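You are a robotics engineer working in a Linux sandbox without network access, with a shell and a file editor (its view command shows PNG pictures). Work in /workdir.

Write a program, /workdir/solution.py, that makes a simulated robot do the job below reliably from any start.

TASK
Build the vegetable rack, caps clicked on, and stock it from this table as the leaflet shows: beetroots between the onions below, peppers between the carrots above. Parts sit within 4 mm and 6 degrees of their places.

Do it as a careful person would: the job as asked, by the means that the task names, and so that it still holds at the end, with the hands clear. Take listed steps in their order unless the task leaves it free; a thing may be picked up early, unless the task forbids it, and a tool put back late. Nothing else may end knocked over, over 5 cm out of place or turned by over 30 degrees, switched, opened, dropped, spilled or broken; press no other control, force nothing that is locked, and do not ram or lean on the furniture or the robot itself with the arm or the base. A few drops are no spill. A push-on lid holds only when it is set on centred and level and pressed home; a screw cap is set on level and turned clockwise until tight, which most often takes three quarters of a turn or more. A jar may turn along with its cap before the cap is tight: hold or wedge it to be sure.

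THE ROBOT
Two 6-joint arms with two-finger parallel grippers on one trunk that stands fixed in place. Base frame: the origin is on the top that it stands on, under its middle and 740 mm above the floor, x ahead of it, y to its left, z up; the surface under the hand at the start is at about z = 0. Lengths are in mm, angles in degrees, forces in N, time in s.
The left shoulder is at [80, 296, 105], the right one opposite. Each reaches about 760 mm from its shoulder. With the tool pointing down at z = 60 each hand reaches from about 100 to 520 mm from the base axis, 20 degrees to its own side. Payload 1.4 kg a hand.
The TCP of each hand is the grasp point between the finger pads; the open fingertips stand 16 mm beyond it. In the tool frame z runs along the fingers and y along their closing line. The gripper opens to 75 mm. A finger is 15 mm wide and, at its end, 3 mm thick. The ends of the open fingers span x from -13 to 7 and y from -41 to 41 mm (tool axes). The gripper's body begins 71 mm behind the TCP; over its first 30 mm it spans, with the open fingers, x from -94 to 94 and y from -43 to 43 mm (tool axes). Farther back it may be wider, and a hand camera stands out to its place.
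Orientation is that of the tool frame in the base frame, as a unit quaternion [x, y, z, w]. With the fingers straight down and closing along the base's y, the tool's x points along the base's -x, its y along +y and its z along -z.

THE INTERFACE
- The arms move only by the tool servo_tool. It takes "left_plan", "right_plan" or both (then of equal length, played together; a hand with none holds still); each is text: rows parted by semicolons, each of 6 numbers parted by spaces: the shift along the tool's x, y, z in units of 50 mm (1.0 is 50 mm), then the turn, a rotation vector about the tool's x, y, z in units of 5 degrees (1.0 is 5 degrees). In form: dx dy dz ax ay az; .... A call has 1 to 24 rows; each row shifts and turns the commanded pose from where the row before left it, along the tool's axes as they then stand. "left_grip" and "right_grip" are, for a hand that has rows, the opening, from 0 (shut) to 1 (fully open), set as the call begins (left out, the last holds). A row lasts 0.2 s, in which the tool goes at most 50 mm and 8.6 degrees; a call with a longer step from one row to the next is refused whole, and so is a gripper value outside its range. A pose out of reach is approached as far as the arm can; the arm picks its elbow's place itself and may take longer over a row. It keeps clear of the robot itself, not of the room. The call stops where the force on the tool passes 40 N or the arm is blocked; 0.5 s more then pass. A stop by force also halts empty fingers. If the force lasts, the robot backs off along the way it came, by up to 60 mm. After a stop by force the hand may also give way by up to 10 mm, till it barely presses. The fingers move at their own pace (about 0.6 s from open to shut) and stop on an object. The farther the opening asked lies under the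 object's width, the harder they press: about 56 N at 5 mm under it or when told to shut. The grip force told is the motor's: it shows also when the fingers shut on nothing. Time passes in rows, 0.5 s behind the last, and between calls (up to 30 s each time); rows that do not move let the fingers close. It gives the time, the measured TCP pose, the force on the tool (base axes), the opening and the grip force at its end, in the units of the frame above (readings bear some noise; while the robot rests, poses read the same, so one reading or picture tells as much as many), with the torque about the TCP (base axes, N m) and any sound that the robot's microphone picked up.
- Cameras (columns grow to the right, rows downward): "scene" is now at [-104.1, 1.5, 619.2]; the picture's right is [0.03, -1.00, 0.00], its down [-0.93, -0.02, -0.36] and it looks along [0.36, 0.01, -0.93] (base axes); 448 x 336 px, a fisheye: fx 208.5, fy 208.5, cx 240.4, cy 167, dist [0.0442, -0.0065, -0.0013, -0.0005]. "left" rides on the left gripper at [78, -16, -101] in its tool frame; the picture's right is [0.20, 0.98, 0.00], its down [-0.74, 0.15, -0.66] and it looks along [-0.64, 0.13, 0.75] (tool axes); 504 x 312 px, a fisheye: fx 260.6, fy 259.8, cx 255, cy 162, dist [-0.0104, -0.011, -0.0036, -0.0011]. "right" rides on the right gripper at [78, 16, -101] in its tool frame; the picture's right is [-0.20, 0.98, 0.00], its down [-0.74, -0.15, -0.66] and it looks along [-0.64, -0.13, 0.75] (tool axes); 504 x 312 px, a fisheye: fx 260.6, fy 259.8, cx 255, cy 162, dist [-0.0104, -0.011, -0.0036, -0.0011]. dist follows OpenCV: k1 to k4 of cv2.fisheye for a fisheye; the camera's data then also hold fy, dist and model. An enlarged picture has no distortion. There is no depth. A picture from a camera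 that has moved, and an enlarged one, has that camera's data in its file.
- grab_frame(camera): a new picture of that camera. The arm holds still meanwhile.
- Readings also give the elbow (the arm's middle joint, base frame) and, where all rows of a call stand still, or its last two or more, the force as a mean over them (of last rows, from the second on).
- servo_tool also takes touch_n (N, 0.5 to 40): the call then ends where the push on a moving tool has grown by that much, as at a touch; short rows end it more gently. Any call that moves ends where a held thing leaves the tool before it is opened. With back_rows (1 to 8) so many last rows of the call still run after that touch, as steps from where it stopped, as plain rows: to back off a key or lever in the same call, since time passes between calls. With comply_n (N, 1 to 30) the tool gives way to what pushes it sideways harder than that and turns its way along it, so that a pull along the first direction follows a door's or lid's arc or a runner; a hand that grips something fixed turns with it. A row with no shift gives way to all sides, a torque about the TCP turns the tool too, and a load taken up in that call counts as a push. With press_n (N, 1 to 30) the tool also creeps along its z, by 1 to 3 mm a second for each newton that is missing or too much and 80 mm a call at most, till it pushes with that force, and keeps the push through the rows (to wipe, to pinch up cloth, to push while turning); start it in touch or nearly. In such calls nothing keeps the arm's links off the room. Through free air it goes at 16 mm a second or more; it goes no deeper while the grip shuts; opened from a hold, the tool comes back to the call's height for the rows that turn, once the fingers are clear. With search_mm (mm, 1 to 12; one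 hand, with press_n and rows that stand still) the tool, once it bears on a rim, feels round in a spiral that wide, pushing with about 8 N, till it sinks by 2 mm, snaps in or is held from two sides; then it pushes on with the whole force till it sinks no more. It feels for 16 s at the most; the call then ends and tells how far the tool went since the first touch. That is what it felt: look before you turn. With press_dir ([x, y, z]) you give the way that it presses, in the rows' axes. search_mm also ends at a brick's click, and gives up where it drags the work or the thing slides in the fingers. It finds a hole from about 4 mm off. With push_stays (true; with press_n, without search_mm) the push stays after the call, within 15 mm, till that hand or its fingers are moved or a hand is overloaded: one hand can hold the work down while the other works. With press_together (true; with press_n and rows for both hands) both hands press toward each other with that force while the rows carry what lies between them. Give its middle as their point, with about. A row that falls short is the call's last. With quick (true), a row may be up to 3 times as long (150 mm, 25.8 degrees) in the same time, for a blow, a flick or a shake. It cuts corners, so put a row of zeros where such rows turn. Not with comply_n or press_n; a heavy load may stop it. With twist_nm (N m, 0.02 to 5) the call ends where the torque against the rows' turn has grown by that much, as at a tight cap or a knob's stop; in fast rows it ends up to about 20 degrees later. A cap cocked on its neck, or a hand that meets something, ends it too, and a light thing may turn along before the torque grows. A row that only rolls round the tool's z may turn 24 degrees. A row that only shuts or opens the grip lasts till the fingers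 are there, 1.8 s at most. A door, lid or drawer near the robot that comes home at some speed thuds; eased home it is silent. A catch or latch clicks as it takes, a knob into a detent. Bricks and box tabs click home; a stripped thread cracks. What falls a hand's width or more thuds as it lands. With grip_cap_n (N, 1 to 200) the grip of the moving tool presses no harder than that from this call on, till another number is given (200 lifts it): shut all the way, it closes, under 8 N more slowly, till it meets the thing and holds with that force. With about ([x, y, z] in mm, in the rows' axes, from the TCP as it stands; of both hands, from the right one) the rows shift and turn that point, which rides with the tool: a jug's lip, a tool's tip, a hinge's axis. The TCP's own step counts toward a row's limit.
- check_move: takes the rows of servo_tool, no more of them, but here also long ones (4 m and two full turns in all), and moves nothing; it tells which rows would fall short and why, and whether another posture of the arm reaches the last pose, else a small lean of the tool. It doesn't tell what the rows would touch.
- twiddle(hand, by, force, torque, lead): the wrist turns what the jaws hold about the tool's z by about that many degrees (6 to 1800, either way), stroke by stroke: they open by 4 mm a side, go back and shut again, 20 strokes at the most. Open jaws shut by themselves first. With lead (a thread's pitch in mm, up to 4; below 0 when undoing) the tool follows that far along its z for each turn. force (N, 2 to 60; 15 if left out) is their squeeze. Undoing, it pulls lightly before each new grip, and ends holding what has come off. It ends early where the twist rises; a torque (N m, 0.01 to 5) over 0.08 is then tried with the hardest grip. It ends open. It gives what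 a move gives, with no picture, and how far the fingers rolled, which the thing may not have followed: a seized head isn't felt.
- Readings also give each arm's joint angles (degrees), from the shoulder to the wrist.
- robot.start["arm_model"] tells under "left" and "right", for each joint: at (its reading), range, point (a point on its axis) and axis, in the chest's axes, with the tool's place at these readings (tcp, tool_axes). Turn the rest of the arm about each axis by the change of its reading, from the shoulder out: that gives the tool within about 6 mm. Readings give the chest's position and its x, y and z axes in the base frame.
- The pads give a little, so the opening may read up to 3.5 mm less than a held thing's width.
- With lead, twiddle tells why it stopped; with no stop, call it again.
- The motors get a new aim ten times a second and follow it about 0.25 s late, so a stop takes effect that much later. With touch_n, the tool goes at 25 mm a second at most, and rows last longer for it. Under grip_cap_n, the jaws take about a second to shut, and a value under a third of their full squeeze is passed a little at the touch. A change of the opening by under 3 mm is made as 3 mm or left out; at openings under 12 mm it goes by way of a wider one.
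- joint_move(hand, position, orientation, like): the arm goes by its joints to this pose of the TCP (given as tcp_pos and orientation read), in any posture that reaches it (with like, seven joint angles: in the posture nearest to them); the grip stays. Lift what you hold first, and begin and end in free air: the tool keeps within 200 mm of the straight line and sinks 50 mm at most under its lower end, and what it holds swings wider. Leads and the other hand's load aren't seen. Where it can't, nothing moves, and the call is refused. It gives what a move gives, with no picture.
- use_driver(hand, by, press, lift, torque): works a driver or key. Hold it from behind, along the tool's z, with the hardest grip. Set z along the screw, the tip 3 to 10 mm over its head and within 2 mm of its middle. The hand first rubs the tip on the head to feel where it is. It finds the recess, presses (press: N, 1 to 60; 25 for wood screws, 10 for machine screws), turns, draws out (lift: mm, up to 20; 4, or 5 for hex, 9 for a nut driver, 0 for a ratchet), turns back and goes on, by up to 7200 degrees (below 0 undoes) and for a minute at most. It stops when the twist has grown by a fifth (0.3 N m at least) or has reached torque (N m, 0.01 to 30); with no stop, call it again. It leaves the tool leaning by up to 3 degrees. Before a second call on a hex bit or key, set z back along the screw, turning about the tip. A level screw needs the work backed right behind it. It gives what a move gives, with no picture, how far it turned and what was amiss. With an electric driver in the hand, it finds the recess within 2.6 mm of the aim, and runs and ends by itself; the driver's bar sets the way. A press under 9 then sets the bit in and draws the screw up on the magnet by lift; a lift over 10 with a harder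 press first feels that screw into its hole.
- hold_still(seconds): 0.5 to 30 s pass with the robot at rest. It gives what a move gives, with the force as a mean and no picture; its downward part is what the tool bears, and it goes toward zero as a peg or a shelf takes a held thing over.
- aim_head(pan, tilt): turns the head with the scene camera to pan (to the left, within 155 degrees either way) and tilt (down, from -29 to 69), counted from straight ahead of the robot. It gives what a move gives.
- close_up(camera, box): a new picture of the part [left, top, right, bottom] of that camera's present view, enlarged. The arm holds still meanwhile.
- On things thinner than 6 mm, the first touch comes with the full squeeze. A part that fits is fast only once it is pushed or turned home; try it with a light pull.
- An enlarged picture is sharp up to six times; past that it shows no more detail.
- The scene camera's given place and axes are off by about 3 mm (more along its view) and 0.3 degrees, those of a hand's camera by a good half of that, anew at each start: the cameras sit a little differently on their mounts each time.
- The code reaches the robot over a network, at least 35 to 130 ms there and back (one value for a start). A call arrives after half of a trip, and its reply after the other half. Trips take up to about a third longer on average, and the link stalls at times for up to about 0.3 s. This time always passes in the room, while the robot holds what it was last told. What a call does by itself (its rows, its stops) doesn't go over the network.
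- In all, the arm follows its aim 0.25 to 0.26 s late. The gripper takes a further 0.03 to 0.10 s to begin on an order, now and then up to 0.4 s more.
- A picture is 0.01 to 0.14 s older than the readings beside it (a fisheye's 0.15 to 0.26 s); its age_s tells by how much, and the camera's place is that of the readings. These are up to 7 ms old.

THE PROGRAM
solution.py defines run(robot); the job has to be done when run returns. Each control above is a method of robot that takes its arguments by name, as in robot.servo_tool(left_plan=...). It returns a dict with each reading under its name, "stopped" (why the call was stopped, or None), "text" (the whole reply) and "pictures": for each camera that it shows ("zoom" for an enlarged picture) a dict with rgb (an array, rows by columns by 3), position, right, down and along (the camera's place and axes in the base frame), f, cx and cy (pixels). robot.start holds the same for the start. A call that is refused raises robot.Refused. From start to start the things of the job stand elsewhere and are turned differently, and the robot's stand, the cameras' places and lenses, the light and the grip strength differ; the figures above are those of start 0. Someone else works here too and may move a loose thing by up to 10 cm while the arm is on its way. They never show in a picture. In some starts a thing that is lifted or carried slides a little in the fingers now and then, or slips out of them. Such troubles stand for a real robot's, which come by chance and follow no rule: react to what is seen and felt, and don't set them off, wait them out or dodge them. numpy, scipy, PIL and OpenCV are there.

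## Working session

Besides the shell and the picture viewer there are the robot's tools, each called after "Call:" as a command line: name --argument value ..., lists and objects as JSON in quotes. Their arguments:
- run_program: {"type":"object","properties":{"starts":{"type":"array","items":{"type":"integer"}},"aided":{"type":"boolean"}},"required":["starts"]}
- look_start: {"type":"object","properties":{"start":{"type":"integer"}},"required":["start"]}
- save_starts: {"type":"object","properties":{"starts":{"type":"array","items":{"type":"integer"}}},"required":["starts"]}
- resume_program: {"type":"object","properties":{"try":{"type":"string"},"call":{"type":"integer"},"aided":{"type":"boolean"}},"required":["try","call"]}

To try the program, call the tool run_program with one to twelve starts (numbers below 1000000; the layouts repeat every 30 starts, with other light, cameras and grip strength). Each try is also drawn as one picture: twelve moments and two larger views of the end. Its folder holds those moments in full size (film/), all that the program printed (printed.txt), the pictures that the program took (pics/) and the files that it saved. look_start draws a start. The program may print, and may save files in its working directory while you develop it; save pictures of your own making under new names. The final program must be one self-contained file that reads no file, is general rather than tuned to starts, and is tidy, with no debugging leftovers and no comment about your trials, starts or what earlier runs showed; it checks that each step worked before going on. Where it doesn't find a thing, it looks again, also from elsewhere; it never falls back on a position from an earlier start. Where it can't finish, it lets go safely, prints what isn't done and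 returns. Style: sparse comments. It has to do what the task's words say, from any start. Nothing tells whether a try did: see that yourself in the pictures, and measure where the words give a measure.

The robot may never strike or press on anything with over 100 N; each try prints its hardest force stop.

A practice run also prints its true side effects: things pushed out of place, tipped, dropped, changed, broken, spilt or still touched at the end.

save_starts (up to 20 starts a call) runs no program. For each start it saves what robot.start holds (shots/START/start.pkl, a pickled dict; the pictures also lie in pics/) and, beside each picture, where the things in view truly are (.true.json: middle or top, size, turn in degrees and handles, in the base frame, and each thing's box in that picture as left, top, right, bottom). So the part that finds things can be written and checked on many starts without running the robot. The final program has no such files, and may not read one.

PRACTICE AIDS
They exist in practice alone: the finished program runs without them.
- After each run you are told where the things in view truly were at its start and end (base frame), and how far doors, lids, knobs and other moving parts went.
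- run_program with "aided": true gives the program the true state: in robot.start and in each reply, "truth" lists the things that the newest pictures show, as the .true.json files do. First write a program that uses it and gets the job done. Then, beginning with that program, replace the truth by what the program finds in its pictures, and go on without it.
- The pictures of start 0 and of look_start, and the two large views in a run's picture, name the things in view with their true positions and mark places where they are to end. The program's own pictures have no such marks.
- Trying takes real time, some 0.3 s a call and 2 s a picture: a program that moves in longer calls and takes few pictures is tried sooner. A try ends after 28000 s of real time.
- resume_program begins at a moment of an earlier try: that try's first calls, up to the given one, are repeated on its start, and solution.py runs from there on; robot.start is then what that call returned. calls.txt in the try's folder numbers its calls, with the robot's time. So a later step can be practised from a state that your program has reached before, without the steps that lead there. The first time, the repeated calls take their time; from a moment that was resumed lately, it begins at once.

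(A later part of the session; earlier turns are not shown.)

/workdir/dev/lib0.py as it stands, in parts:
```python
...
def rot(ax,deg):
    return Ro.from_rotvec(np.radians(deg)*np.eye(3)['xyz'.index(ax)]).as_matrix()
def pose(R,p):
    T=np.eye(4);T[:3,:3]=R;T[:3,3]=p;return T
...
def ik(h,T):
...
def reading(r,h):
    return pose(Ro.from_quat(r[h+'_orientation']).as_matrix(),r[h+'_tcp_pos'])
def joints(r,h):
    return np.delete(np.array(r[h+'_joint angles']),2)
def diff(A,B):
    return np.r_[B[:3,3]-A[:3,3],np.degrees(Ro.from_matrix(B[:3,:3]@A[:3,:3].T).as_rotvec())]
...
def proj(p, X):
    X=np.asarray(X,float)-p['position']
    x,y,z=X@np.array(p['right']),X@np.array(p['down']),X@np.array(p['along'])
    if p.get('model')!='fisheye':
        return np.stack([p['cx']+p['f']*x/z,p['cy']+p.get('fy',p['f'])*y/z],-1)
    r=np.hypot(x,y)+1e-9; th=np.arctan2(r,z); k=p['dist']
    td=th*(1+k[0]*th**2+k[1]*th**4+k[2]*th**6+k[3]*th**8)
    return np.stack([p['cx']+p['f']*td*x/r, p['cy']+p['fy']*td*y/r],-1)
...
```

View /workdir/tmp/a.png

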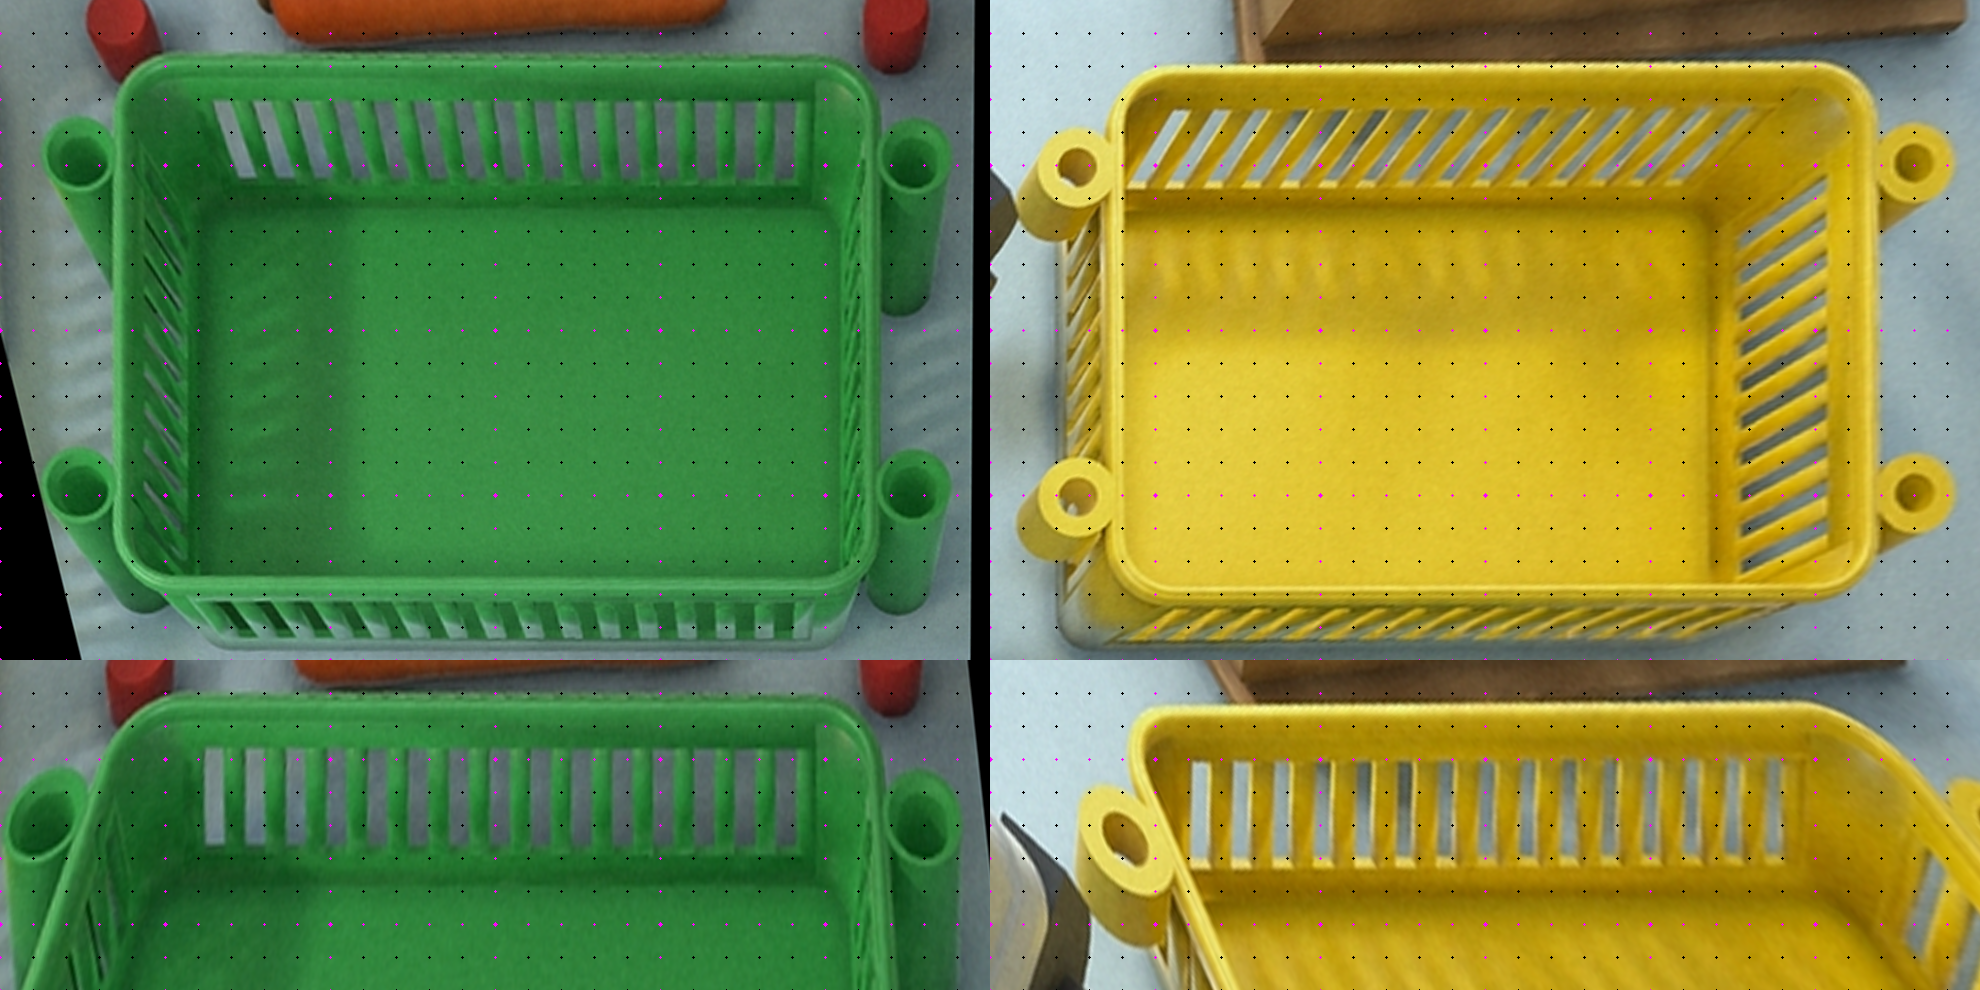

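```bash
cd /workdir; cat > dev/fit0.py <<'E'
import sys;sys.path.insert(0,'/workdir/dev')
from lib0 import *
DIM=dict(A=113.2,B=78.2,rc=16.,zr=59.7,rb=2.3,a0=104.,b0=69.,k=0.14,t=2.4,z1=18.,z2=50.,pl=12.4,wl=7.,ps=12.4,ws=7.,sx=127.,sy=50.,gR=11.,gz=60.,yR=11.5,yz=60.,yz0=40.,yh=6.)
NS=9
def outline(a,b,r,n=5,m=(12,8)):
    pts=[]
    for k,(sx,sy) in enumerate(((1,1),(-1,1),(-1,-1),(1,-1))):
        t=np.radians(90*k+np.linspace(0,90,n))
        arc=np.c_[sx*(a-r)+r*np.cos(t),sy*(b-r)+r*np.sin(t)]
        nxt=arc[-1]*((-1,1) if k%2==0 else (1,-1))
        pts+=[arc,np.linspace(arc[-1],nxt,m[k%2]+1)[1:-1]]
    return np.vstack(pts)
def at(xy,z): return np.c_[xy,np.full(len(xy),float(z))]
def circle(c,r,z,n=20):
    t=np.arange(n)*2*np.pi/n
    return at(np.c_[c[0]+r*np.cos(t),c[1]+r*np.sin(t)],z)
def basket(kind,D=DIM):
    globals().update({'_'+k:v for k,v in D.items()})
    parts=[];E=[]
    def loop(P,r,tag):
        T=np.roll(P,-1,0)-np.roll(P,1,0)
        E.append(np.c_[P,T,np.full(len(P),r),np.full(len(P),tag)])
    def seg(a,b,n,r,tag):
        P=np.linspace(a,b,2*n+1)[1::2]
        E.append(np.c_[P,np.tile(np.subtract(b,a),(n,1)),np.full(n,r),np.full(n,tag)])
    def wall(z,d): return at(outline(_a0+_k*z+d,_b0+_k*z+d,max(_rc-_A+_a0+_k*z+d,3)),z)
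    def band(*rings):
        for i in range(len(rings[0])): parts.append(np.array([r[j] for r in rings for j in (i-1,i)]))
    parts.append(np.vstack([wall(0,0),wall(3,0)]))
    band(wall(0,0),wall(_z1,_t/2),wall(_z1,-_t/2),wall(0,-_t))
    band(wall(_z2,_t/2),wall(_zr,_t/2),wall(_zr,-_t/2),wall(_z2,-_t/2))
    band(*[at(outline(_A+_rb*np.cos(u),_B+_rb*np.cos(u),_rc+_rb*np.cos(u)),_zr+_rb*np.sin(u)) for u in np.arange(8)*np.pi/4])
    rim=at(outline(_A,_B,_rc,7,(30,20)),_zr);loop(rim,_rb,0);loop(rim,-_rb,0)
    for side in range(4):
        R=rot('z',90*side);n,p,w,h0=(15,_pl,_wl,_b0) if side%2==0 else (NS,_ps,_ws,_a0)
        f=lambda x,z,d:R@[x,h0+_k*z+d*_t/2,z]
        c=(np.arange(n)-(n-1)/2)*p
        for x in c:
            for d in (-1,1):
                for e in (-1,1): seg(f(x+e*w/2,_z1+3,d),f(x+e*w/2,_z2-3,d),2,0,1)
                for z in (_z1,_z2): seg(f(x-1,z,d),f(x+1,z,d),1,0,1)
        for x in c[:-1]: parts.append(np.array([f(u,z,d) for u in (x+w/2,x+p-w/2) for z in (_z1,_z2) for d in (-1,1)]))
        n2,p2,w2=(NS,_ps,_ws) if side%2==0 else (15,_pl,_wl)
        h2=_a0 if side%2==0 else _b0
        rings=[]
        for z in (_z1,_z2):
            for d in (-1,1):
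                a,b=h2+_k*z+d*_t/2,h0+_k*z+d*_t/2;r=max(_rc-_A+_a0+_k*z+d*_t/2,3)
                u=np.radians(np.linspace(90,180,4))
                xy=np.vstack([[c[0]-w/2,b],np.c_[r-a+r*np.cos(u),b-r+r*np.sin(u)],[-a,(n2-1)/2*p2+w2/2]])
                rings.append(at(xy,z)@R.T)
        for i in range(1,6): parts.append(np.array([r[j] for r in rings for j in (i-1,i)]))
    R,z0,z1=(_gR,0,_gz) if kind=='green' else (_yR,_yz0,_yz)
    for c in [(x*_sx,y*_sy) for x in (-1,1) for y in (-1,1)]:
        parts.append(np.vstack([circle(c,R,z0),circle(c,R,z1)]))
        s=np.sign(c[0]);parts.append(np.array([(x,c[1]+y,z) for y in (-1.5,1.5) for z in (z0+2,z1-2) for x in (c[0],s*(_a0+_k*z))]))
        loop(circle(c,R,z1,24),0,0);loop(circle(c,R,z0,24),0,0)
        for r in (R,-R): seg((*c,z0+2),(*c,z1-2),int((z1-z0)/6),r,0)
    E=np.vstack(E);E[:,3:6]/=np.linalg.norm(E[:,3:6],axis=1)[:,None]
    return dict(V=np.vstack(parts),cut=np.cumsum([0]+[len(p) for p in parts]),E=E,kind=kind)
def campose(p): return pose(np.c_[p['right'],p['down'],p['along']],p['position'])
def pix(p,X):
    x,y,z=X[...,0],X[...,1],X[...,2]
    if p.get('model')!='fisheye':
        z=np.maximum(z,1);return np.stack([p['cx']+p['f']*x/z,p['cy']+p.get('fy',p['f'])*y/z],-1)
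    r=np.hypot(x,y)+1e-9; th=np.minimum(np.arctan2(r,z),1.5); k=p['dist'];t2=th*th
    td=th*(1+t2*(k[0]+t2*(k[1]+t2*(k[2]+t2*k[3]))))/r
    return np.stack([p['cx']+p['f']*td*x, p['cy']+p['fy']*td*y],-1)
def tf(T,P): return P@T[:3,:3].T+T[:3,3]
def render(p,M,T,ss=3):
    H,W=p['rgb'].shape[:2];m=np.zeros((H*ss,W*ss),np.uint8)
    uv=np.clip((pix(p,tf(T,M['V']))+.5)*ss-.5,-8000,8000);uv=np.round(uv*16).astype(np.int32)
    for a,b in zip(M['cut'],M['cut'][1:]): cv2.fillConvexPoly(m,cv2.convexHull(uv[a:b]),1,8,4)
    return m
def samp(im,uv,interp=cv2.INTER_LINEAR):
    uv=np.asarray(uv,np.float32);s=uv.shape[:-1];uv=uv.reshape(len(uv),-1,2)
    return cv2.remap(im,uv,None,interp,borderMode=cv2.BORDER_REPLICATE).reshape(s+im.shape[2:])
def contour(p,E,T):
    P=tf(T,E[:,:3]);t=E[:,3:6]@T[:3,:3].T
    n=np.cross(t,P);n/=np.linalg.norm(n,axis=1)[:,None]+1e-9
    P=P+n*E[:,6:7];uv=pix(p,P);d=pix(p,P+t)-uv
    nn=np.c_[d[:,1],-d[:,0]];nn/=np.linalg.norm(nn,axis=1)[:,None]+1e-9
    return P,uv,nn
def silhouette(p,M,T,ss=3):
    m=render(p,M,T,ss);P,uv,n=contour(p,M['E'],T);H,W=p['rgb'].shape[:2]
    g=lambda k:samp(m,(uv+k*n+.5)*ss-.5,cv2.INTER_NEAREST).astype(int)
    a,b,a2,b2=g(-.7),g(.7),g(-1.4),g(1.4)
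    ok=(a!=b)&(a==a2)&(b==b2)&(uv>3).all(1)&(uv<(W-4,H-4)).all(1)&(P[:,2]>20)
    n=n*np.where(a>b,1,-1)[:,None]
    return np.flatnonzero(ok),uv[ok],n[ok]
def score(rgb,kind):
    c=rgb.astype(np.float32);r,g,b=c[...,0],c[...,1],c[...,2];s=r+g+b+30
    if kind=='green': return np.clip((g-np.maximum(r,b))/s/.12,0,1)
    if kind=='yellow': return np.clip(np.minimum((g-b)/s/.2,(g/(r+1)-.6)/.1),0,1)*(r>g*.95)
def measure(p,sc,uv,n,rng):
    ts=np.arange(-rng-2,rng+2.01,.5)
    S=samp(sc,uv[:,None]+ts[None,:,None]*n[:,None])
    k=np.r_[np.ones(4),0,-np.ones(4)]/4
    r=cv2.filter2D(S,-1,k[None].astype(np.float32))[:,4:-4];ts=ts[4:-4]
    i=np.argmax(r*(1-.3*np.abs(ts)/rng),1);q=r[np.arange(len(i)),i];e=uv+ts[i,None]*n
    us=np.arange(-2,2.01,.25)
    C=samp(p['f32'],e[:,None]+us[None,:,None]*n[:,None],cv2.INTER_CUBIC)
    C=C-C.mean(-1,keepdims=True)*.7
    d=C[:,:3].mean(1)-C[:,-3:].mean(1)
    g=np.maximum(-np.einsum('ijk,ik->ij',np.diff(C,axis=1),d),0)**2
    off=(g*(us[1:]-.125)).sum(1)/(g.sum(1)+1e-9)
    out=samp(p['f32'],e+2*n).max(-1)
    return e+off[:,None]*n,(q>.45)&(out>p.get('dark',0))
def nudge(T,x):
    return T@pose(Ro.from_rotvec(np.radians(x[3:])).as_matrix(),x[:3])
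def coarse(p,M,T,sc,deg=8):
    i,uv,n=silhouette(p,M,T);k=M['E'][i,7]==0
    m=render(p,M,T,1).astype(np.float32);ys,xs=np.nonzero(m[::6,::6]);
    P=contour(p,M['E'][i[k]],T)[0];n=n[k];b=cv2.GaussianBlur(sc,(0,0),1.5);best=(-1e9,)
    for rz in np.arange(-deg,deg+.1,2):
        g=np.arange(-deg,deg+.1,.7);xs=np.array([(a,c,rz) for a in g for c in g])
        Rs=Ro.from_rotvec(np.radians(xs)).as_matrix()
        u=pix(p,np.einsum('kij,nj->kni',Rs,P))
        s=(samp(b,u-2.5*n)-samp(b,u+2.5*n)).sum(1);j=s.argmax()
        if s[j]>best[0]:best=(s[j],Rs[j])
    return pose(best[1],[0,0,0])@T
def fit(p,M,T,sc,ranges=(8,6,4,3,2,2)):
    p['f32']=p['rgb'].astype(np.float32);T0=T
    for rng in ranges:
        i,uv,n=silhouette(p,M,T)
        if rng>3:k=M['E'][i,7]==0;i,uv,n=i[k],uv[k],n[k]
        e,ok=measure(p,sc,uv,n,rng);i,e,n=i[ok],e[ok],n[ok];E=M['E'][i]
        f=lambda T:((contour(p,E,T)[1]-e)*n).sum(1)
        for it in range(3):
            r=f(T);J=np.stack([(f(nudge(T,d*.01))-r)/.01 for d in np.eye(6)],1)
            w=1/(1+(r/max(.5,rng/4))**2)
            T=nudge(T,-np.linalg.solve(J.T@(J*w[:,None])+np.eye(6)*.05,J.T@(w*r)))
    return T,dict(i=i,e=e,n=n,r=f(T),tot=len(ok),cov=np.linalg.inv(J.T@(J*w[:,None])))
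def draw(p,M,T,info=None,s=2):
    im=cv2.resize(p['rgb'][:,:,::-1],None,fx=s,fy=s,interpolation=cv2.INTER_CUBIC)
    i,uv,n=silhouette(p,M,T)
    for u in uv: cv2.circle(im,tuple(np.round(((u+.5)*s-.5)*16).astype(int)),16,(255,0,255),-1,cv2.LINE_AA,4)
    if info:
        for u,r in zip(info['e'],info['r']):
            if abs(r)>.8: cv2.circle(im,tuple(np.round(((u+.5)*s-.5)*16).astype(int)),16,(0,0,255),-1,cv2.LINE_AA,4)
    return im
E
cat > tmp/f1.py <<'E'
import sys;sys.path.insert(0,'dev')
from fit0 import *
S,LOG=pickle.load(open('runs/006_start6/e2.pkl','rb'))
G=pose(rot('z',-94),[259,55,0]);Y=pose(rot('z',-2),[283,299,0])
ims=[]
for p,kind,W in ((S[1],'green',G),(S[4],'yellow',Y),(LOG[0]['pic'],'green',G),(LOG[2]['pic'],'green',G)):
    M=basket(kind);sc=score(p['rgb'],kind);T=np.linalg.inv(campose(p))@W
    if p.get('model'):T=coarse(p,M,T,sc)
    T,info=fit(p,M,T,sc)
    print(kind,diff(W,campose(p)@T),len(info['r']),info['tot'],np.median(abs(info['r'])))
    ims.append(draw(p,M,T,info))
cv2.imwrite('tmp/a.png',np.vstack([np.hstack(ims[:2]),np.hstack([i[:,:896] for i in ims[2:]])]))
E
time python3 tmp/f1.py
```

```text
green [ 1.88 -0.48  2.2  -0.11  0.84 -0.39] 290 321 0.4223797399378152
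yellow [-0.16 -2.57  4.93 -0.92  0.7   0.58] 198 278 0.5381029232351904
green [ 4.22 16.14 10.35 -0.4  -4.69  3.25] 173 294 0.5209196956748596
green [ 5.07 18.85  7.67  0.59 -2.11  4.82] 221 312 0.35511058394417
real	0m0.874s
user	0m0.965s
sys	0m0.097s
```

View /workdir/tmp/a.png

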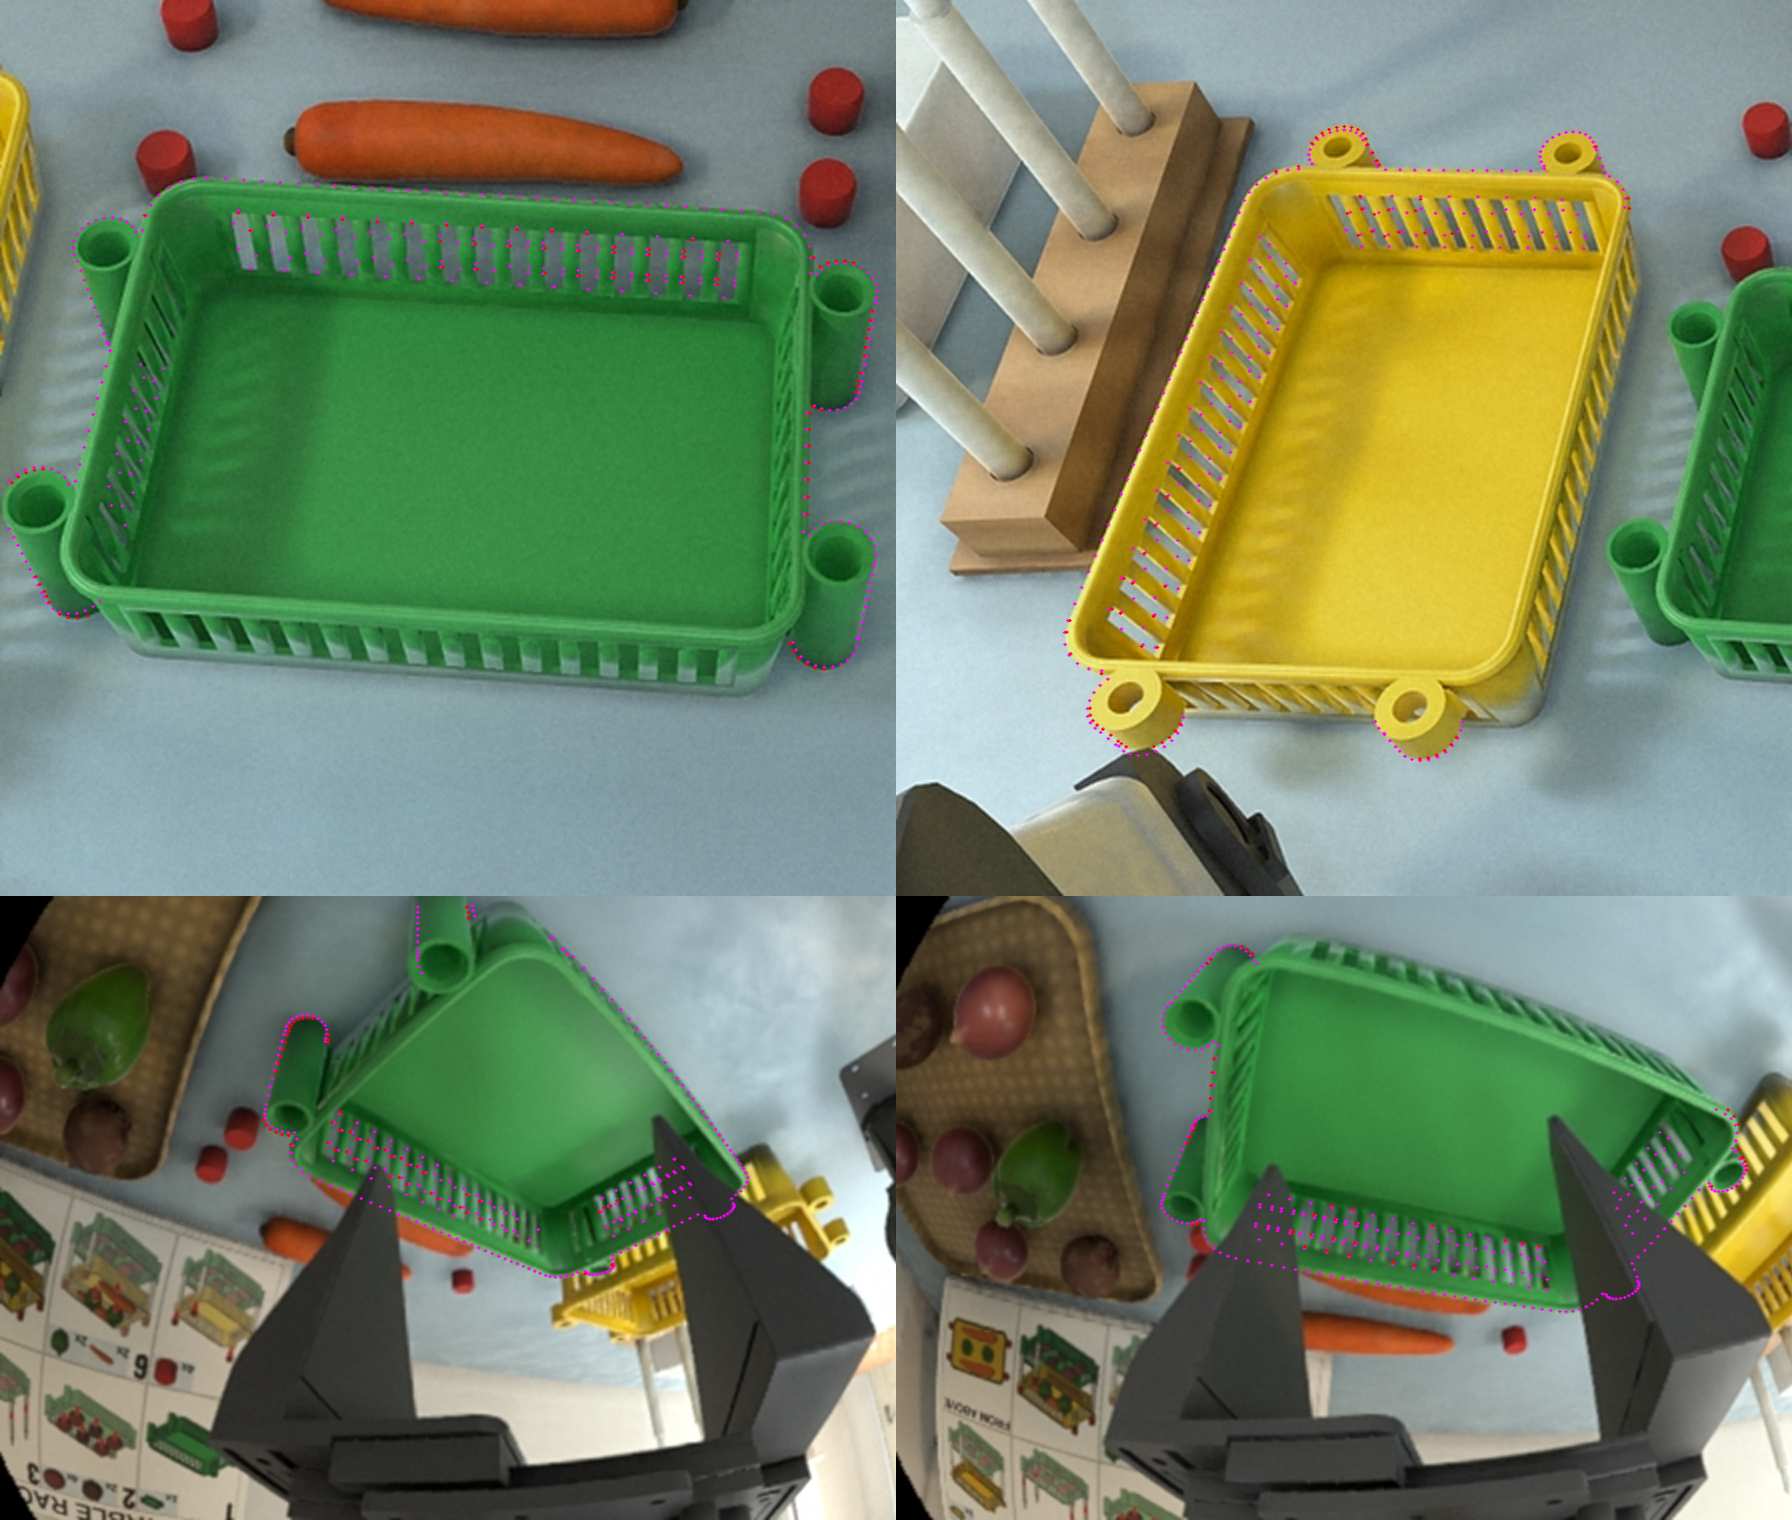

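```bash
cd /workdir; sed -i 's/^NS=9/NS=10/; s/ps=12.4,ws=7./ps=11.6,ws=6.5/' dev/fit0.py; cat > tmp/f2.py <<'E'
import sys;sys.path.insert(0,'dev')
from fit0 import *
S,LOG=pickle.load(open('runs/006_start6/e2.pkl','rb'))
G=pose(rot('z',-94),[259,55,0]);Y=pose(rot('z',-2),[283,299,0])
groups=[('green',G,S[1:4]),('yellow',Y,S[4:7])]
for L in LOG:
    if L['cmd'][0,3]<300: groups.append(('green',G,[L['pic']]+L['z']))
groups.append(('yellow',Y,[LOG[-3]['pic']]+LOG[-3]['z']))
groups.append(('yellow',Y,[LOG[-1]['pic']]+LOG[-1]['z']))
D=dict(DIM);keys=list(D)
Ts=[]
for kind,W,ps in groups:
    for p in ps: p['f32']=p['rgb'].astype(np.float32);p['sc']=score(p['rgb'],kind)
    p=ps[0];M=basket(kind);T=np.linalg.inv(campose(p))@W
    if p.get('model'):T=coarse(p,M,T,p['sc'])
    T,info=fit(p,M,T,p['sc']);Ts.append(T)
for it in range(14):
    Ms={k:basket(k,D) for k in ('green','yellow')}
    Md={k:[basket(k,{**D,q:D[q]+1e-4}) for q in keys] for k in Ms}
    N=len(keys)+6*len(groups);H=np.zeros((N,N));g=np.zeros(N);allr=[]
    for gi,(kind,W,ps) in enumerate(groups):
        T=Ts[gi];M=Ms[kind]
        for pi,p in enumerate(ps):
            hz=p['f']>1000 and gi>1
            if hz and it<3: continue
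            i,uv,n=silhouette(p,M,T)
            if len(i)<5:continue
            e,ok=measure(p,p['sc'],uv,n,(10 if it<8 else 4) if hz else 2.5);i,e,n=i[ok],e[ok],n[ok]
            if len(i)<3:continue
            f=lambda T,M=M:((contour(p,M['E'][i],T)[1]-e)*n).sum(1)
            r=f(T);J=np.zeros((len(r),N))
            for k in range(len(keys)):
                if len(Md[kind][k]['E'])==len(M['E']):J[:,k]=(f(T,Md[kind][k])-r)/1e-4
            for k in range(6):J[:,len(keys)+6*gi+k]=(f(nudge(T,np.eye(6)[k]*.01))-r)/.01
            w=1/(1+(r/(2 if hz and it<8 else .6))**2);H+=J.T@(J*w[:,None]);g+=J.T@(w*r);allr.append(np.median(abs(r)))
    def prior(c,v,w):
        global H,g
        j=np.zeros(N)
        for k,x in c.items():j[keys.index(k)]=x
        r=sum(D[k]*x for k,x in c.items())-v;H+=w*np.outer(j,j);g+=w*j*r
    prior({'B':1,'rb':1},80.5,300);prior({'sx':1,'gR':1},138,300);prior({'zr':1,'rb':1},62,300);prior({'t':1},2.4,3)
    H+=np.eye(N)*.3
    x=-np.linalg.solve(H,g)
    for k,q in enumerate(keys):D[q]+=x[k]
    Ts=[nudge(T,x[len(keys)+6*gi:][:6]) for gi,T in enumerate(Ts)]
print({k:round(float(v),3) for k,v in D.items()});print(np.array(allr))
pickle.dump((D,groups,Ts),open('tmp/f2.pkl','wb'))
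for (kind,W,ps),T in zip(groups[:2],Ts):print(kind,diff(W,campose(ps[0])@T))
Gs=campose(S[1])@Ts[0]
for L,T in zip([L for L in LOG if L['cmd'][0,3]<300],Ts[2:]):
    h=L['h'];Rd=reading(L['r'],h);C=np.linalg.inv(Rd)@campose(L['pic'])
    true=Gs@np.linalg.inv(T)@np.linalg.inv(C)
    print(h,joints(L['r'],h),diff(Rd,true),ik(h,true)-ik(h,Rd))
E
time python3 tmp/f2.py
```

```text
{'A': 115.582, 'B': 80.004, 'rc': 17.975, 'zr': 61.253, 'rb': 0.738, 'a0': 107.721, 'b0': 72.601, 'k': 0.09, 't': 0.837, 'z1': 15.136, 'z2': 47.802, 'pl': 12.535, 'wl': 6.053, 'ps': 11.803, 'ws': 5.442, 'sx': 126.419, 'sy': 49.926, 'gR': 11.442, 'gz': 62.245, 'yR': 11.877, 'yz': 62.255, 'yz0': 43.923, 'yh': 6.0}
[0.15 0.18 0.21 0.18 0.2  0.23 0.24 0.54 0.73 0.3  0.45 0.32 0.19 0.25 0.23 0.18 0.27 0.12 0.16 0.29 0.16 0.17 0.16 0.17 0.2  0.17 0.14 0.17 0.5  0.45 0.41 0.21 0.91]
green [ 3.22 -0.41 -0.99  0.08 -0.36 -0.09]
yellow [ 3.45  0.17 -1.36  0.14 -0.2   0.14]Traceback (most recent call last):
  File "/workdir/tmp/f2.py", line 51, in <module>
    h=L['h'];Rd=reading(L['r'],h);C=np.linalg.inv(Rd)@campose(L['pic'])
                ~~~~~~~^^^^^^^^^^
  File "/workdir/dev/lib0.py", line 39, in reading
    return pose(Ro.from_quat(r[h+'_orientation']).as_matrix(),r[h+'_tcp_pos'])
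                             ~^^^^^^^^^^^^^^^^^^
KeyError: 'right_orientation'

real	0m14.108s
user	0m17.483s
sys	0m0.299s
```

```bash
cd /workdir; cat > tmp/f3.py <<'E'
import sys;sys.path.insert(0,'dev')
from fit0 import *
S,LOG=pickle.load(open('runs/006_start6/e2.pkl','rb'))
D,groups,Ts=pickle.load(open('tmp/f2.pkl','rb'))
Gs=campose(S[1])@Ts[0]
for L,T in zip([L for L in LOG if L['cmd'][0,3]<300],Ts[2:]):
    h=L['h'];Rd=reading(L['last'],h);C=np.linalg.inv(Rd)@campose(L['pic'])
    true=Gs@np.linalg.inv(T)@np.linalg.inv(C)
    print(h,joints(L['last'],h).round(0),diff(Rd,true).round(1),(ik(h,true)-ik(h,Rd)).round(2),C[:3,3].round(1))
ims=[]
for gi,pi in ((2,1),(2,2),(3,2),(-2,1),(-2,2),(-1,1)):
    kind,W,ps=groups[gi];ims.append(draw(ps[pi],basket(kind,D),Ts[gi],s=1.25))
cv2.imwrite('tmp/a.png',np.vstack([np.hstack(ims[:3]),np.hstack(ims[3:])]))
E
python3 tmp/f3.py
```

```text
right [ 61.  -3. 102.  61.  90.   1.] [ -2.1 -14.1  -4.5  -0.1   3.8  -4.2] [-2.81 -1.24  1.91  1.25 -2.51  2.43] [  77.1   16.5 -100.7]
right [61. 23. 72. 79. 90.  1.] [ -0.9 -12.4  -2.4  -0.9   2.9  -5.2] [-2.18 -0.63  1.71  1.14 -1.82  3.19] [  76.8   16.1 -100.8]
right [65. 19. 78. 76. 95. 34.] [ -0.5 -11.8  -3.4  -0.8   2.7  -5.2] [-1.98 -0.91  2.15  0.95 -1.68  3.44] [  77.3   16.7 -100.8]
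right [ 57.  18.  79.  75.  85. -32.] [ -2.  -12.9  -4.   -0.9   3.3  -4.7] [-2.16 -0.29  1.35  1.21 -1.89  2.79] [  77.1   16.  -100.5]
right [ 62. -25. 120.  56.  90.   1.] [ -3.4 -13.2  -3.4  -0.    4.   -3.7] [-3.36 -1.18  0.87  2.35 -2.88  1.98] [  77.3   16.3 -101. ]
right [ 68. -15. 116.  51.  94.  77.] [ -0.1 -12.9  -6.1  -0.5   3.7  -3.8] [-2.18 -1.59  2.16  1.45 -2.13  2.97] [  77.7   16.9 -100.8]
right [ 54. -16. 115.  51.  87. -75.] [ -3.4 -12.8  -7.8   0.1   4.   -3.4] [-2.33 -0.43  0.75  1.81 -2.35  2.5 ] [  77.2   15.6 -100.3]
right [64. 28. 66. 84. 94. 64.] [  1.3 -11.1  -3.8  -0.8   2.2  -5.3] [-1.77 -1.44  3.28  0.07 -1.45  3.57] [  77.5   16.6 -100.9]
right [67.  3. 99. 60. 97. 51.] [  0.1 -11.3  -3.2  -0.4   3.3  -4.7] [-2.08 -0.9   1.53  1.45 -1.94  3.39] [  77.6   16.4 -100.6]
right [ 61.  -3. 102.  60.  91.   2.] [ -1.8 -12.2  -4.1  -0.2   3.8  -4.1] [-2.67 -0.68  1.29  1.45 -2.52  2.43] [  77.1   16.7 -100.7]
left [ 51. -23. 116.  65.  90.   1.] [-0.4 -2.6  0.3 -1.1 -0.  -1. ] [-0.12 -0.45  0.36 -0.8  -1.03 -0.77] [  78.   -15.7 -100.4]
left [51.  2. 99. 74. 90.  1.] [ 0.2 -3.6 -0.9 -1.3  0.4 -0.6] [-0.21 -0.02  0.18 -0.86 -1.22 -0.71] [  77.8  -15.7 -100.4]
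left [ 57.  -2. 102.  73.  96.  36.] [-0.6 -2.1 -1.5 -0.6  0.6 -0.4] [-0.16  0.09  0.28 -0.62 -0.89 -0.45] [  77.6  -15.8 -100.9]
left [ 46.  -2. 102.  72.  85. -34.] [ 0.8 -4.6 -1.3 -1.8  0.3 -0.8] [-0.33 -0.15  0.38 -1.18 -1.58 -0.87] [  77.9  -15.7 -100.3]
left [ 54. -45. 127.  68.  92.   3.] [-1.9 -2.2  0.6 -1.2 -0.3 -1.3] [ 0.25 -1.02  0.46 -0.65 -0.93 -0.65] [  77.9  -16.  -100.5]
left [ 40. -36. 126.  61.  85. -78.] [-2.7 -5.  -0.4 -1.4  0.2 -1.5] [ 0.22 -0.62  0.52 -0.61 -1.63 -0.55] [  78.   -16.2 -100.2]
left [ 63. -35. 126.  60.  96.  81.] [-4.5  0.7 -2.  -0.1  0.1 -1.1] [ 0.66 -0.65  0.75 -0.18 -0.39 -0.34] [  77.6  -16.3 -100.2]
left [ 56. -20. 118.  61.  94.  40.] [-2.1 -1.7 -0.8 -0.7  0.2 -0.8] [ 0.15 -0.36  0.55 -0.67 -0.77 -0.36] [  77.7  -15.5 -100.5]
```

View /workdir/tmp/a.png

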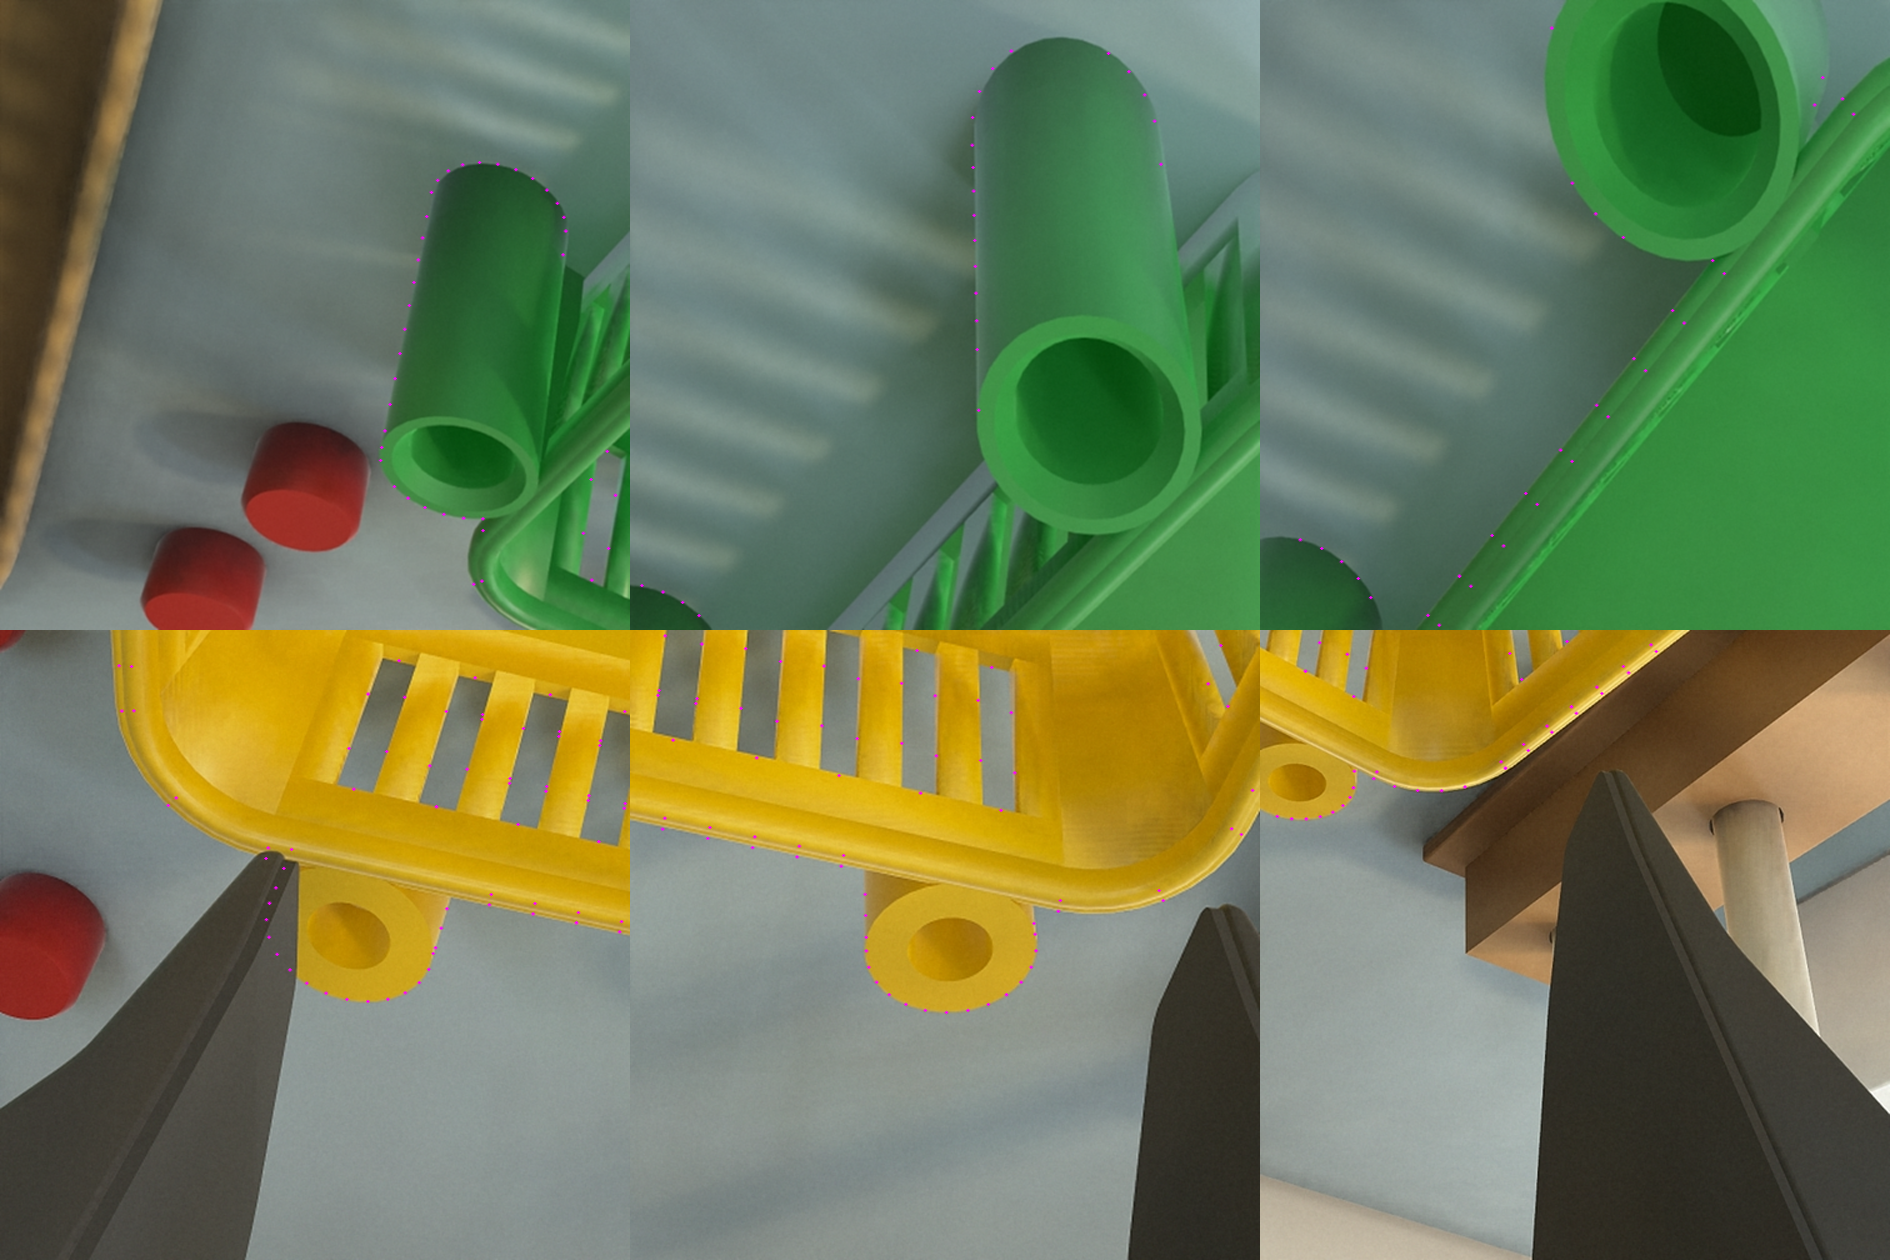

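```bash
cd /workdir; python3 - <<'E'
s=open('dev/fit0.py').read()
s=s.replace("DIM=dict(A=113.2,B=78.2,rc=16.,zr=59.7,rb=2.3,a0=104.,b0=69.,k=0.14,t=2.4,z1=18.,z2=50.,pl=12.4,wl=7.,ps=11.6,ws=6.5,sx=127.,sy=50.,gR=11.,gz=60.,yR=11.5,yz=60.,yz0=40.,yh=6.)",
"DIM=dict(A=113.,B=78.,rc=16.,zr=59.8,rb=2.2,do=1.3,zo=57.,ro=1.3,a0=107.,b0=72.,k=0.09,t=2.,z1=15.,z2=48.,pl=12.5,wl=6.5,ps=11.8,ws=6.,sx=126.5,sy=50.,gR=11.4,gz=62.,yR=11.9,yz=62.,yz0=44.,bias=0.,bias2=0.)")
s=s.replace("""    rim=at(""","""    band(*[at(outline(_A+_do+_ro*np.cos(u),_B+_do+_ro*np.cos(u),_rc+_do+_ro*np.cos(u)),_zo+_ro*np.sin(u)) for u in np.arange(8)*np.pi/4])
    rim=at(outline(_A+_do,_B+_do,_rc+_do,7,(30,20)),_zo);loop(rim,_ro,0);loop(rim,-_ro,0)
    rim=at(""")
s=s.replace("def outline(a,b,r,n=5","def outline(a,b,r,n=7").replace("def circle(c,r,z,n=20)","def circle(c,r,z,n=24)")
s=s.replace("g=lambda k:samp(m,(uv+k*n+.5)*ss-.5","sc=np.maximum(1,.25*p['f']/np.maximum(P[:,2:],50))\n    g=lambda k:samp(m,(uv+k*sc*n+.5)*ss-.5")
s=s.replace("g(-.7),g(.7),g(-1.4),g(1.4)","g(-.5),g(.5),g(-1.4),g(1.4)")
open('dev/fit0.py','w').write(s)
s=open('tmp/f2.py').read()
s=s.replace("r=f(T);J=np.zeros((len(r),N))","bk='bias' if p.get('model') else 'bias2';r0=f(T);r=r0+D[bk];J=np.zeros((len(r),N))").replace("-r)/1e-4","-r0)/1e-4").replace("-r)/.01","-r0)/.01\n            J[:,keys.index(bk)]=1")
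s=s.replace("prior({'B':1,'rb':1},80.5,300);prior({'sx':1,'gR':1},138,300);prior({'zr':1,'rb':1},62,300);prior({'t':1},2.4,3)","prior({'sx':1,'gR':1},138,300);prior({'zr':1,'rb':1},62,30);prior({'t':1},2.4,3);prior({'rb':1},2,30);prior({'ro':1},1.4,30);prior({'zo':1},57.5,3)")
s=s[:s.index("Gs=campose")]
open('tmp/f2.py','w').write(s)
E
python3 tmp/f2.py; python3 tmp/f3.py | cut -c1-125
```

```text
{'A': 114.629, 'B': 79.818, 'rc': 17.86, 'zr': 59.738, 'rb': 2.109, 'do': 0.484, 'zo': 59.882, 'ro': 1.638, 'a0': 107.509, 'b0': 72.693, 'k': 0.099, 't': 1.845, 'z1': 14.441, 'z2': 47.767, 'pl': 12.549, 'wl': 6.277, 'ps': 11.829, 'ws': 5.685, 'sx': 126.527, 'sy': 50.069, 'gR': 11.469, 'gz': 61.949, 'yR': 11.932, 'yz': 61.891, 'yz0': 43.639, 'bias': -0.103, 'bias2': -0.049}
[0.13 0.12 0.16 0.11 0.09 0.11 0.27 0.4  0.19 0.16 0.21 0.31 0.15 0.17 0.18 0.16 0.17 0.14 0.16 0.21 0.13 0.12 0.15 0.13 0.17 0.14 0.14 0.16 0.34 0.32 0.24 0.2  0.4 ]
green [ 3.35 -0.31 -1.3   0.08 -0.14 -0.1 ]
yellow [ 4.15  0.54 -2.05 -0.06 -0.31  0.1 ]
right [ 61.  -3. 102.  61.  90.   1.] [ -2.1 -13.9  -5.3  -0.2   3.6  -4.3] [-2.72 -1.18  2.03  1.1  -2.32  2.55] [  77.1   1
right [61. 23. 72. 79. 90.  1.] [ -1.3 -12.6  -3.2  -0.9   2.7  -5.2] [-2.05 -0.86  2.2   0.77 -1.6   3.23] [  76.8   16.1 -1
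right [65. 19. 78. 76. 95. 34.] [ -0.1 -12.   -4.2  -0.8   2.7  -5.2] [-2.04 -0.98  2.43  0.69 -1.7   3.34] [  77.3   16.7 -1
right [ 57.  18.  79.  75.  85. -32.] [ -1.8 -12.8  -3.3  -1.2   3.4  -4.8] [-2.14  0.14  0.66  1.83 -1.79  2.89] [  77.1   1
right [ 62. -25. 120.  56.  90.   1.] [ -3.  -12.7  -4.1  -0.1   4.1  -3.9] [-3.33 -0.99  0.91  2.18 -2.79  2.11] [  77.3   1
right [ 68. -15. 116.  51.  94.  77.] [  0.2 -13.2  -7.3  -0.4   3.7  -3.7] [-2.27 -1.7   2.53  1.1  -2.15  2.8 ] [  77.7   1
right [ 54. -16. 115.  51.  87. -75.] [ -1.5 -13.   -7.2  -0.2   4.6  -3.4] [-2.93  0.32 -0.19  2.61 -2.9   2.06] [  77.2   1
right [64. 28. 66. 84. 94. 64.] [  1.2 -10.8  -4.5  -0.9   2.   -5.3] [-1.68 -1.35  3.29  0.02 -1.31  3.69] [  77.5   16.6 -1
right [67.  3. 99. 60. 97. 51.] [  0.5 -11.5  -3.9  -0.4   3.3  -4.7] [-2.21 -0.92  1.72  1.25 -2.04  3.23] [  77.6   16.4 -1
right [ 61.  -3. 102.  60.  91.   2.] [ -2.  -11.9  -5.2  -0.3   3.5  -4.2] [-2.41 -0.72  1.58  1.15 -2.13  2.66] [  77.1   1
left [ 51. -23. 116.  65.  90.   1.] [ 0.  -2.5 -0.1 -1.1  0.1 -1. ] [-0.28 -0.3   0.34 -0.81 -1.13 -0.89] [  78.   -15.7 -10
left [51.  2. 99. 74. 90.  1.] [ 0.2 -3.  -1.8 -1.3  0.3 -0.7] [-0.2  -0.28  0.64 -1.22 -1.14 -0.83] [  77.8  -15.7 -100.4]
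left [ 57.  -2. 102.  73.  96.  36.] [-0.4 -1.7 -2.1 -0.7  0.6 -0.5] [-0.25 -0.03  0.54 -0.83 -0.95 -0.6 ] [  77.6  -15.8 -10
left [ 46.  -2. 102.  72.  85. -34.] [-0.1 -4.6 -1.  -1.5  0.  -0.6] [ 0.05 -0.27  0.46 -1.18 -1.13 -0.39] [  77.9  -15.7 -10
left [ 54. -45. 127.  68.  92.   3.] [-1.  -2.2  0.5 -1.2 -0.1 -1.3] [-0.43 -0.74  0.39 -0.68 -1.41 -1.17] [  77.9  -16.  -10
left [ 40. -36. 126.  61.  85. -78.] [-2.7 -4.7  0.5 -1.   0.2 -1.5] [ 0.4  -0.39  0.15 -0.24 -1.31 -0.48] [  78.   -16.2 -10
left [ 63. -35. 126.  60.  96.  81.] [-4.1  0.2 -2.5 -0.   0.2 -1. ] [ 0.67 -0.42  0.74 -0.27 -0.34 -0.23] [  77.6  -16.3 -10
left [ 56. -20. 118.  61.  94.  40.] [-1.8 -1.6 -1.4 -0.7  0.3 -0.8] [ 0.08 -0.28  0.62 -0.75 -0.8  -0.43] [  77.7  -15.5 -10
```

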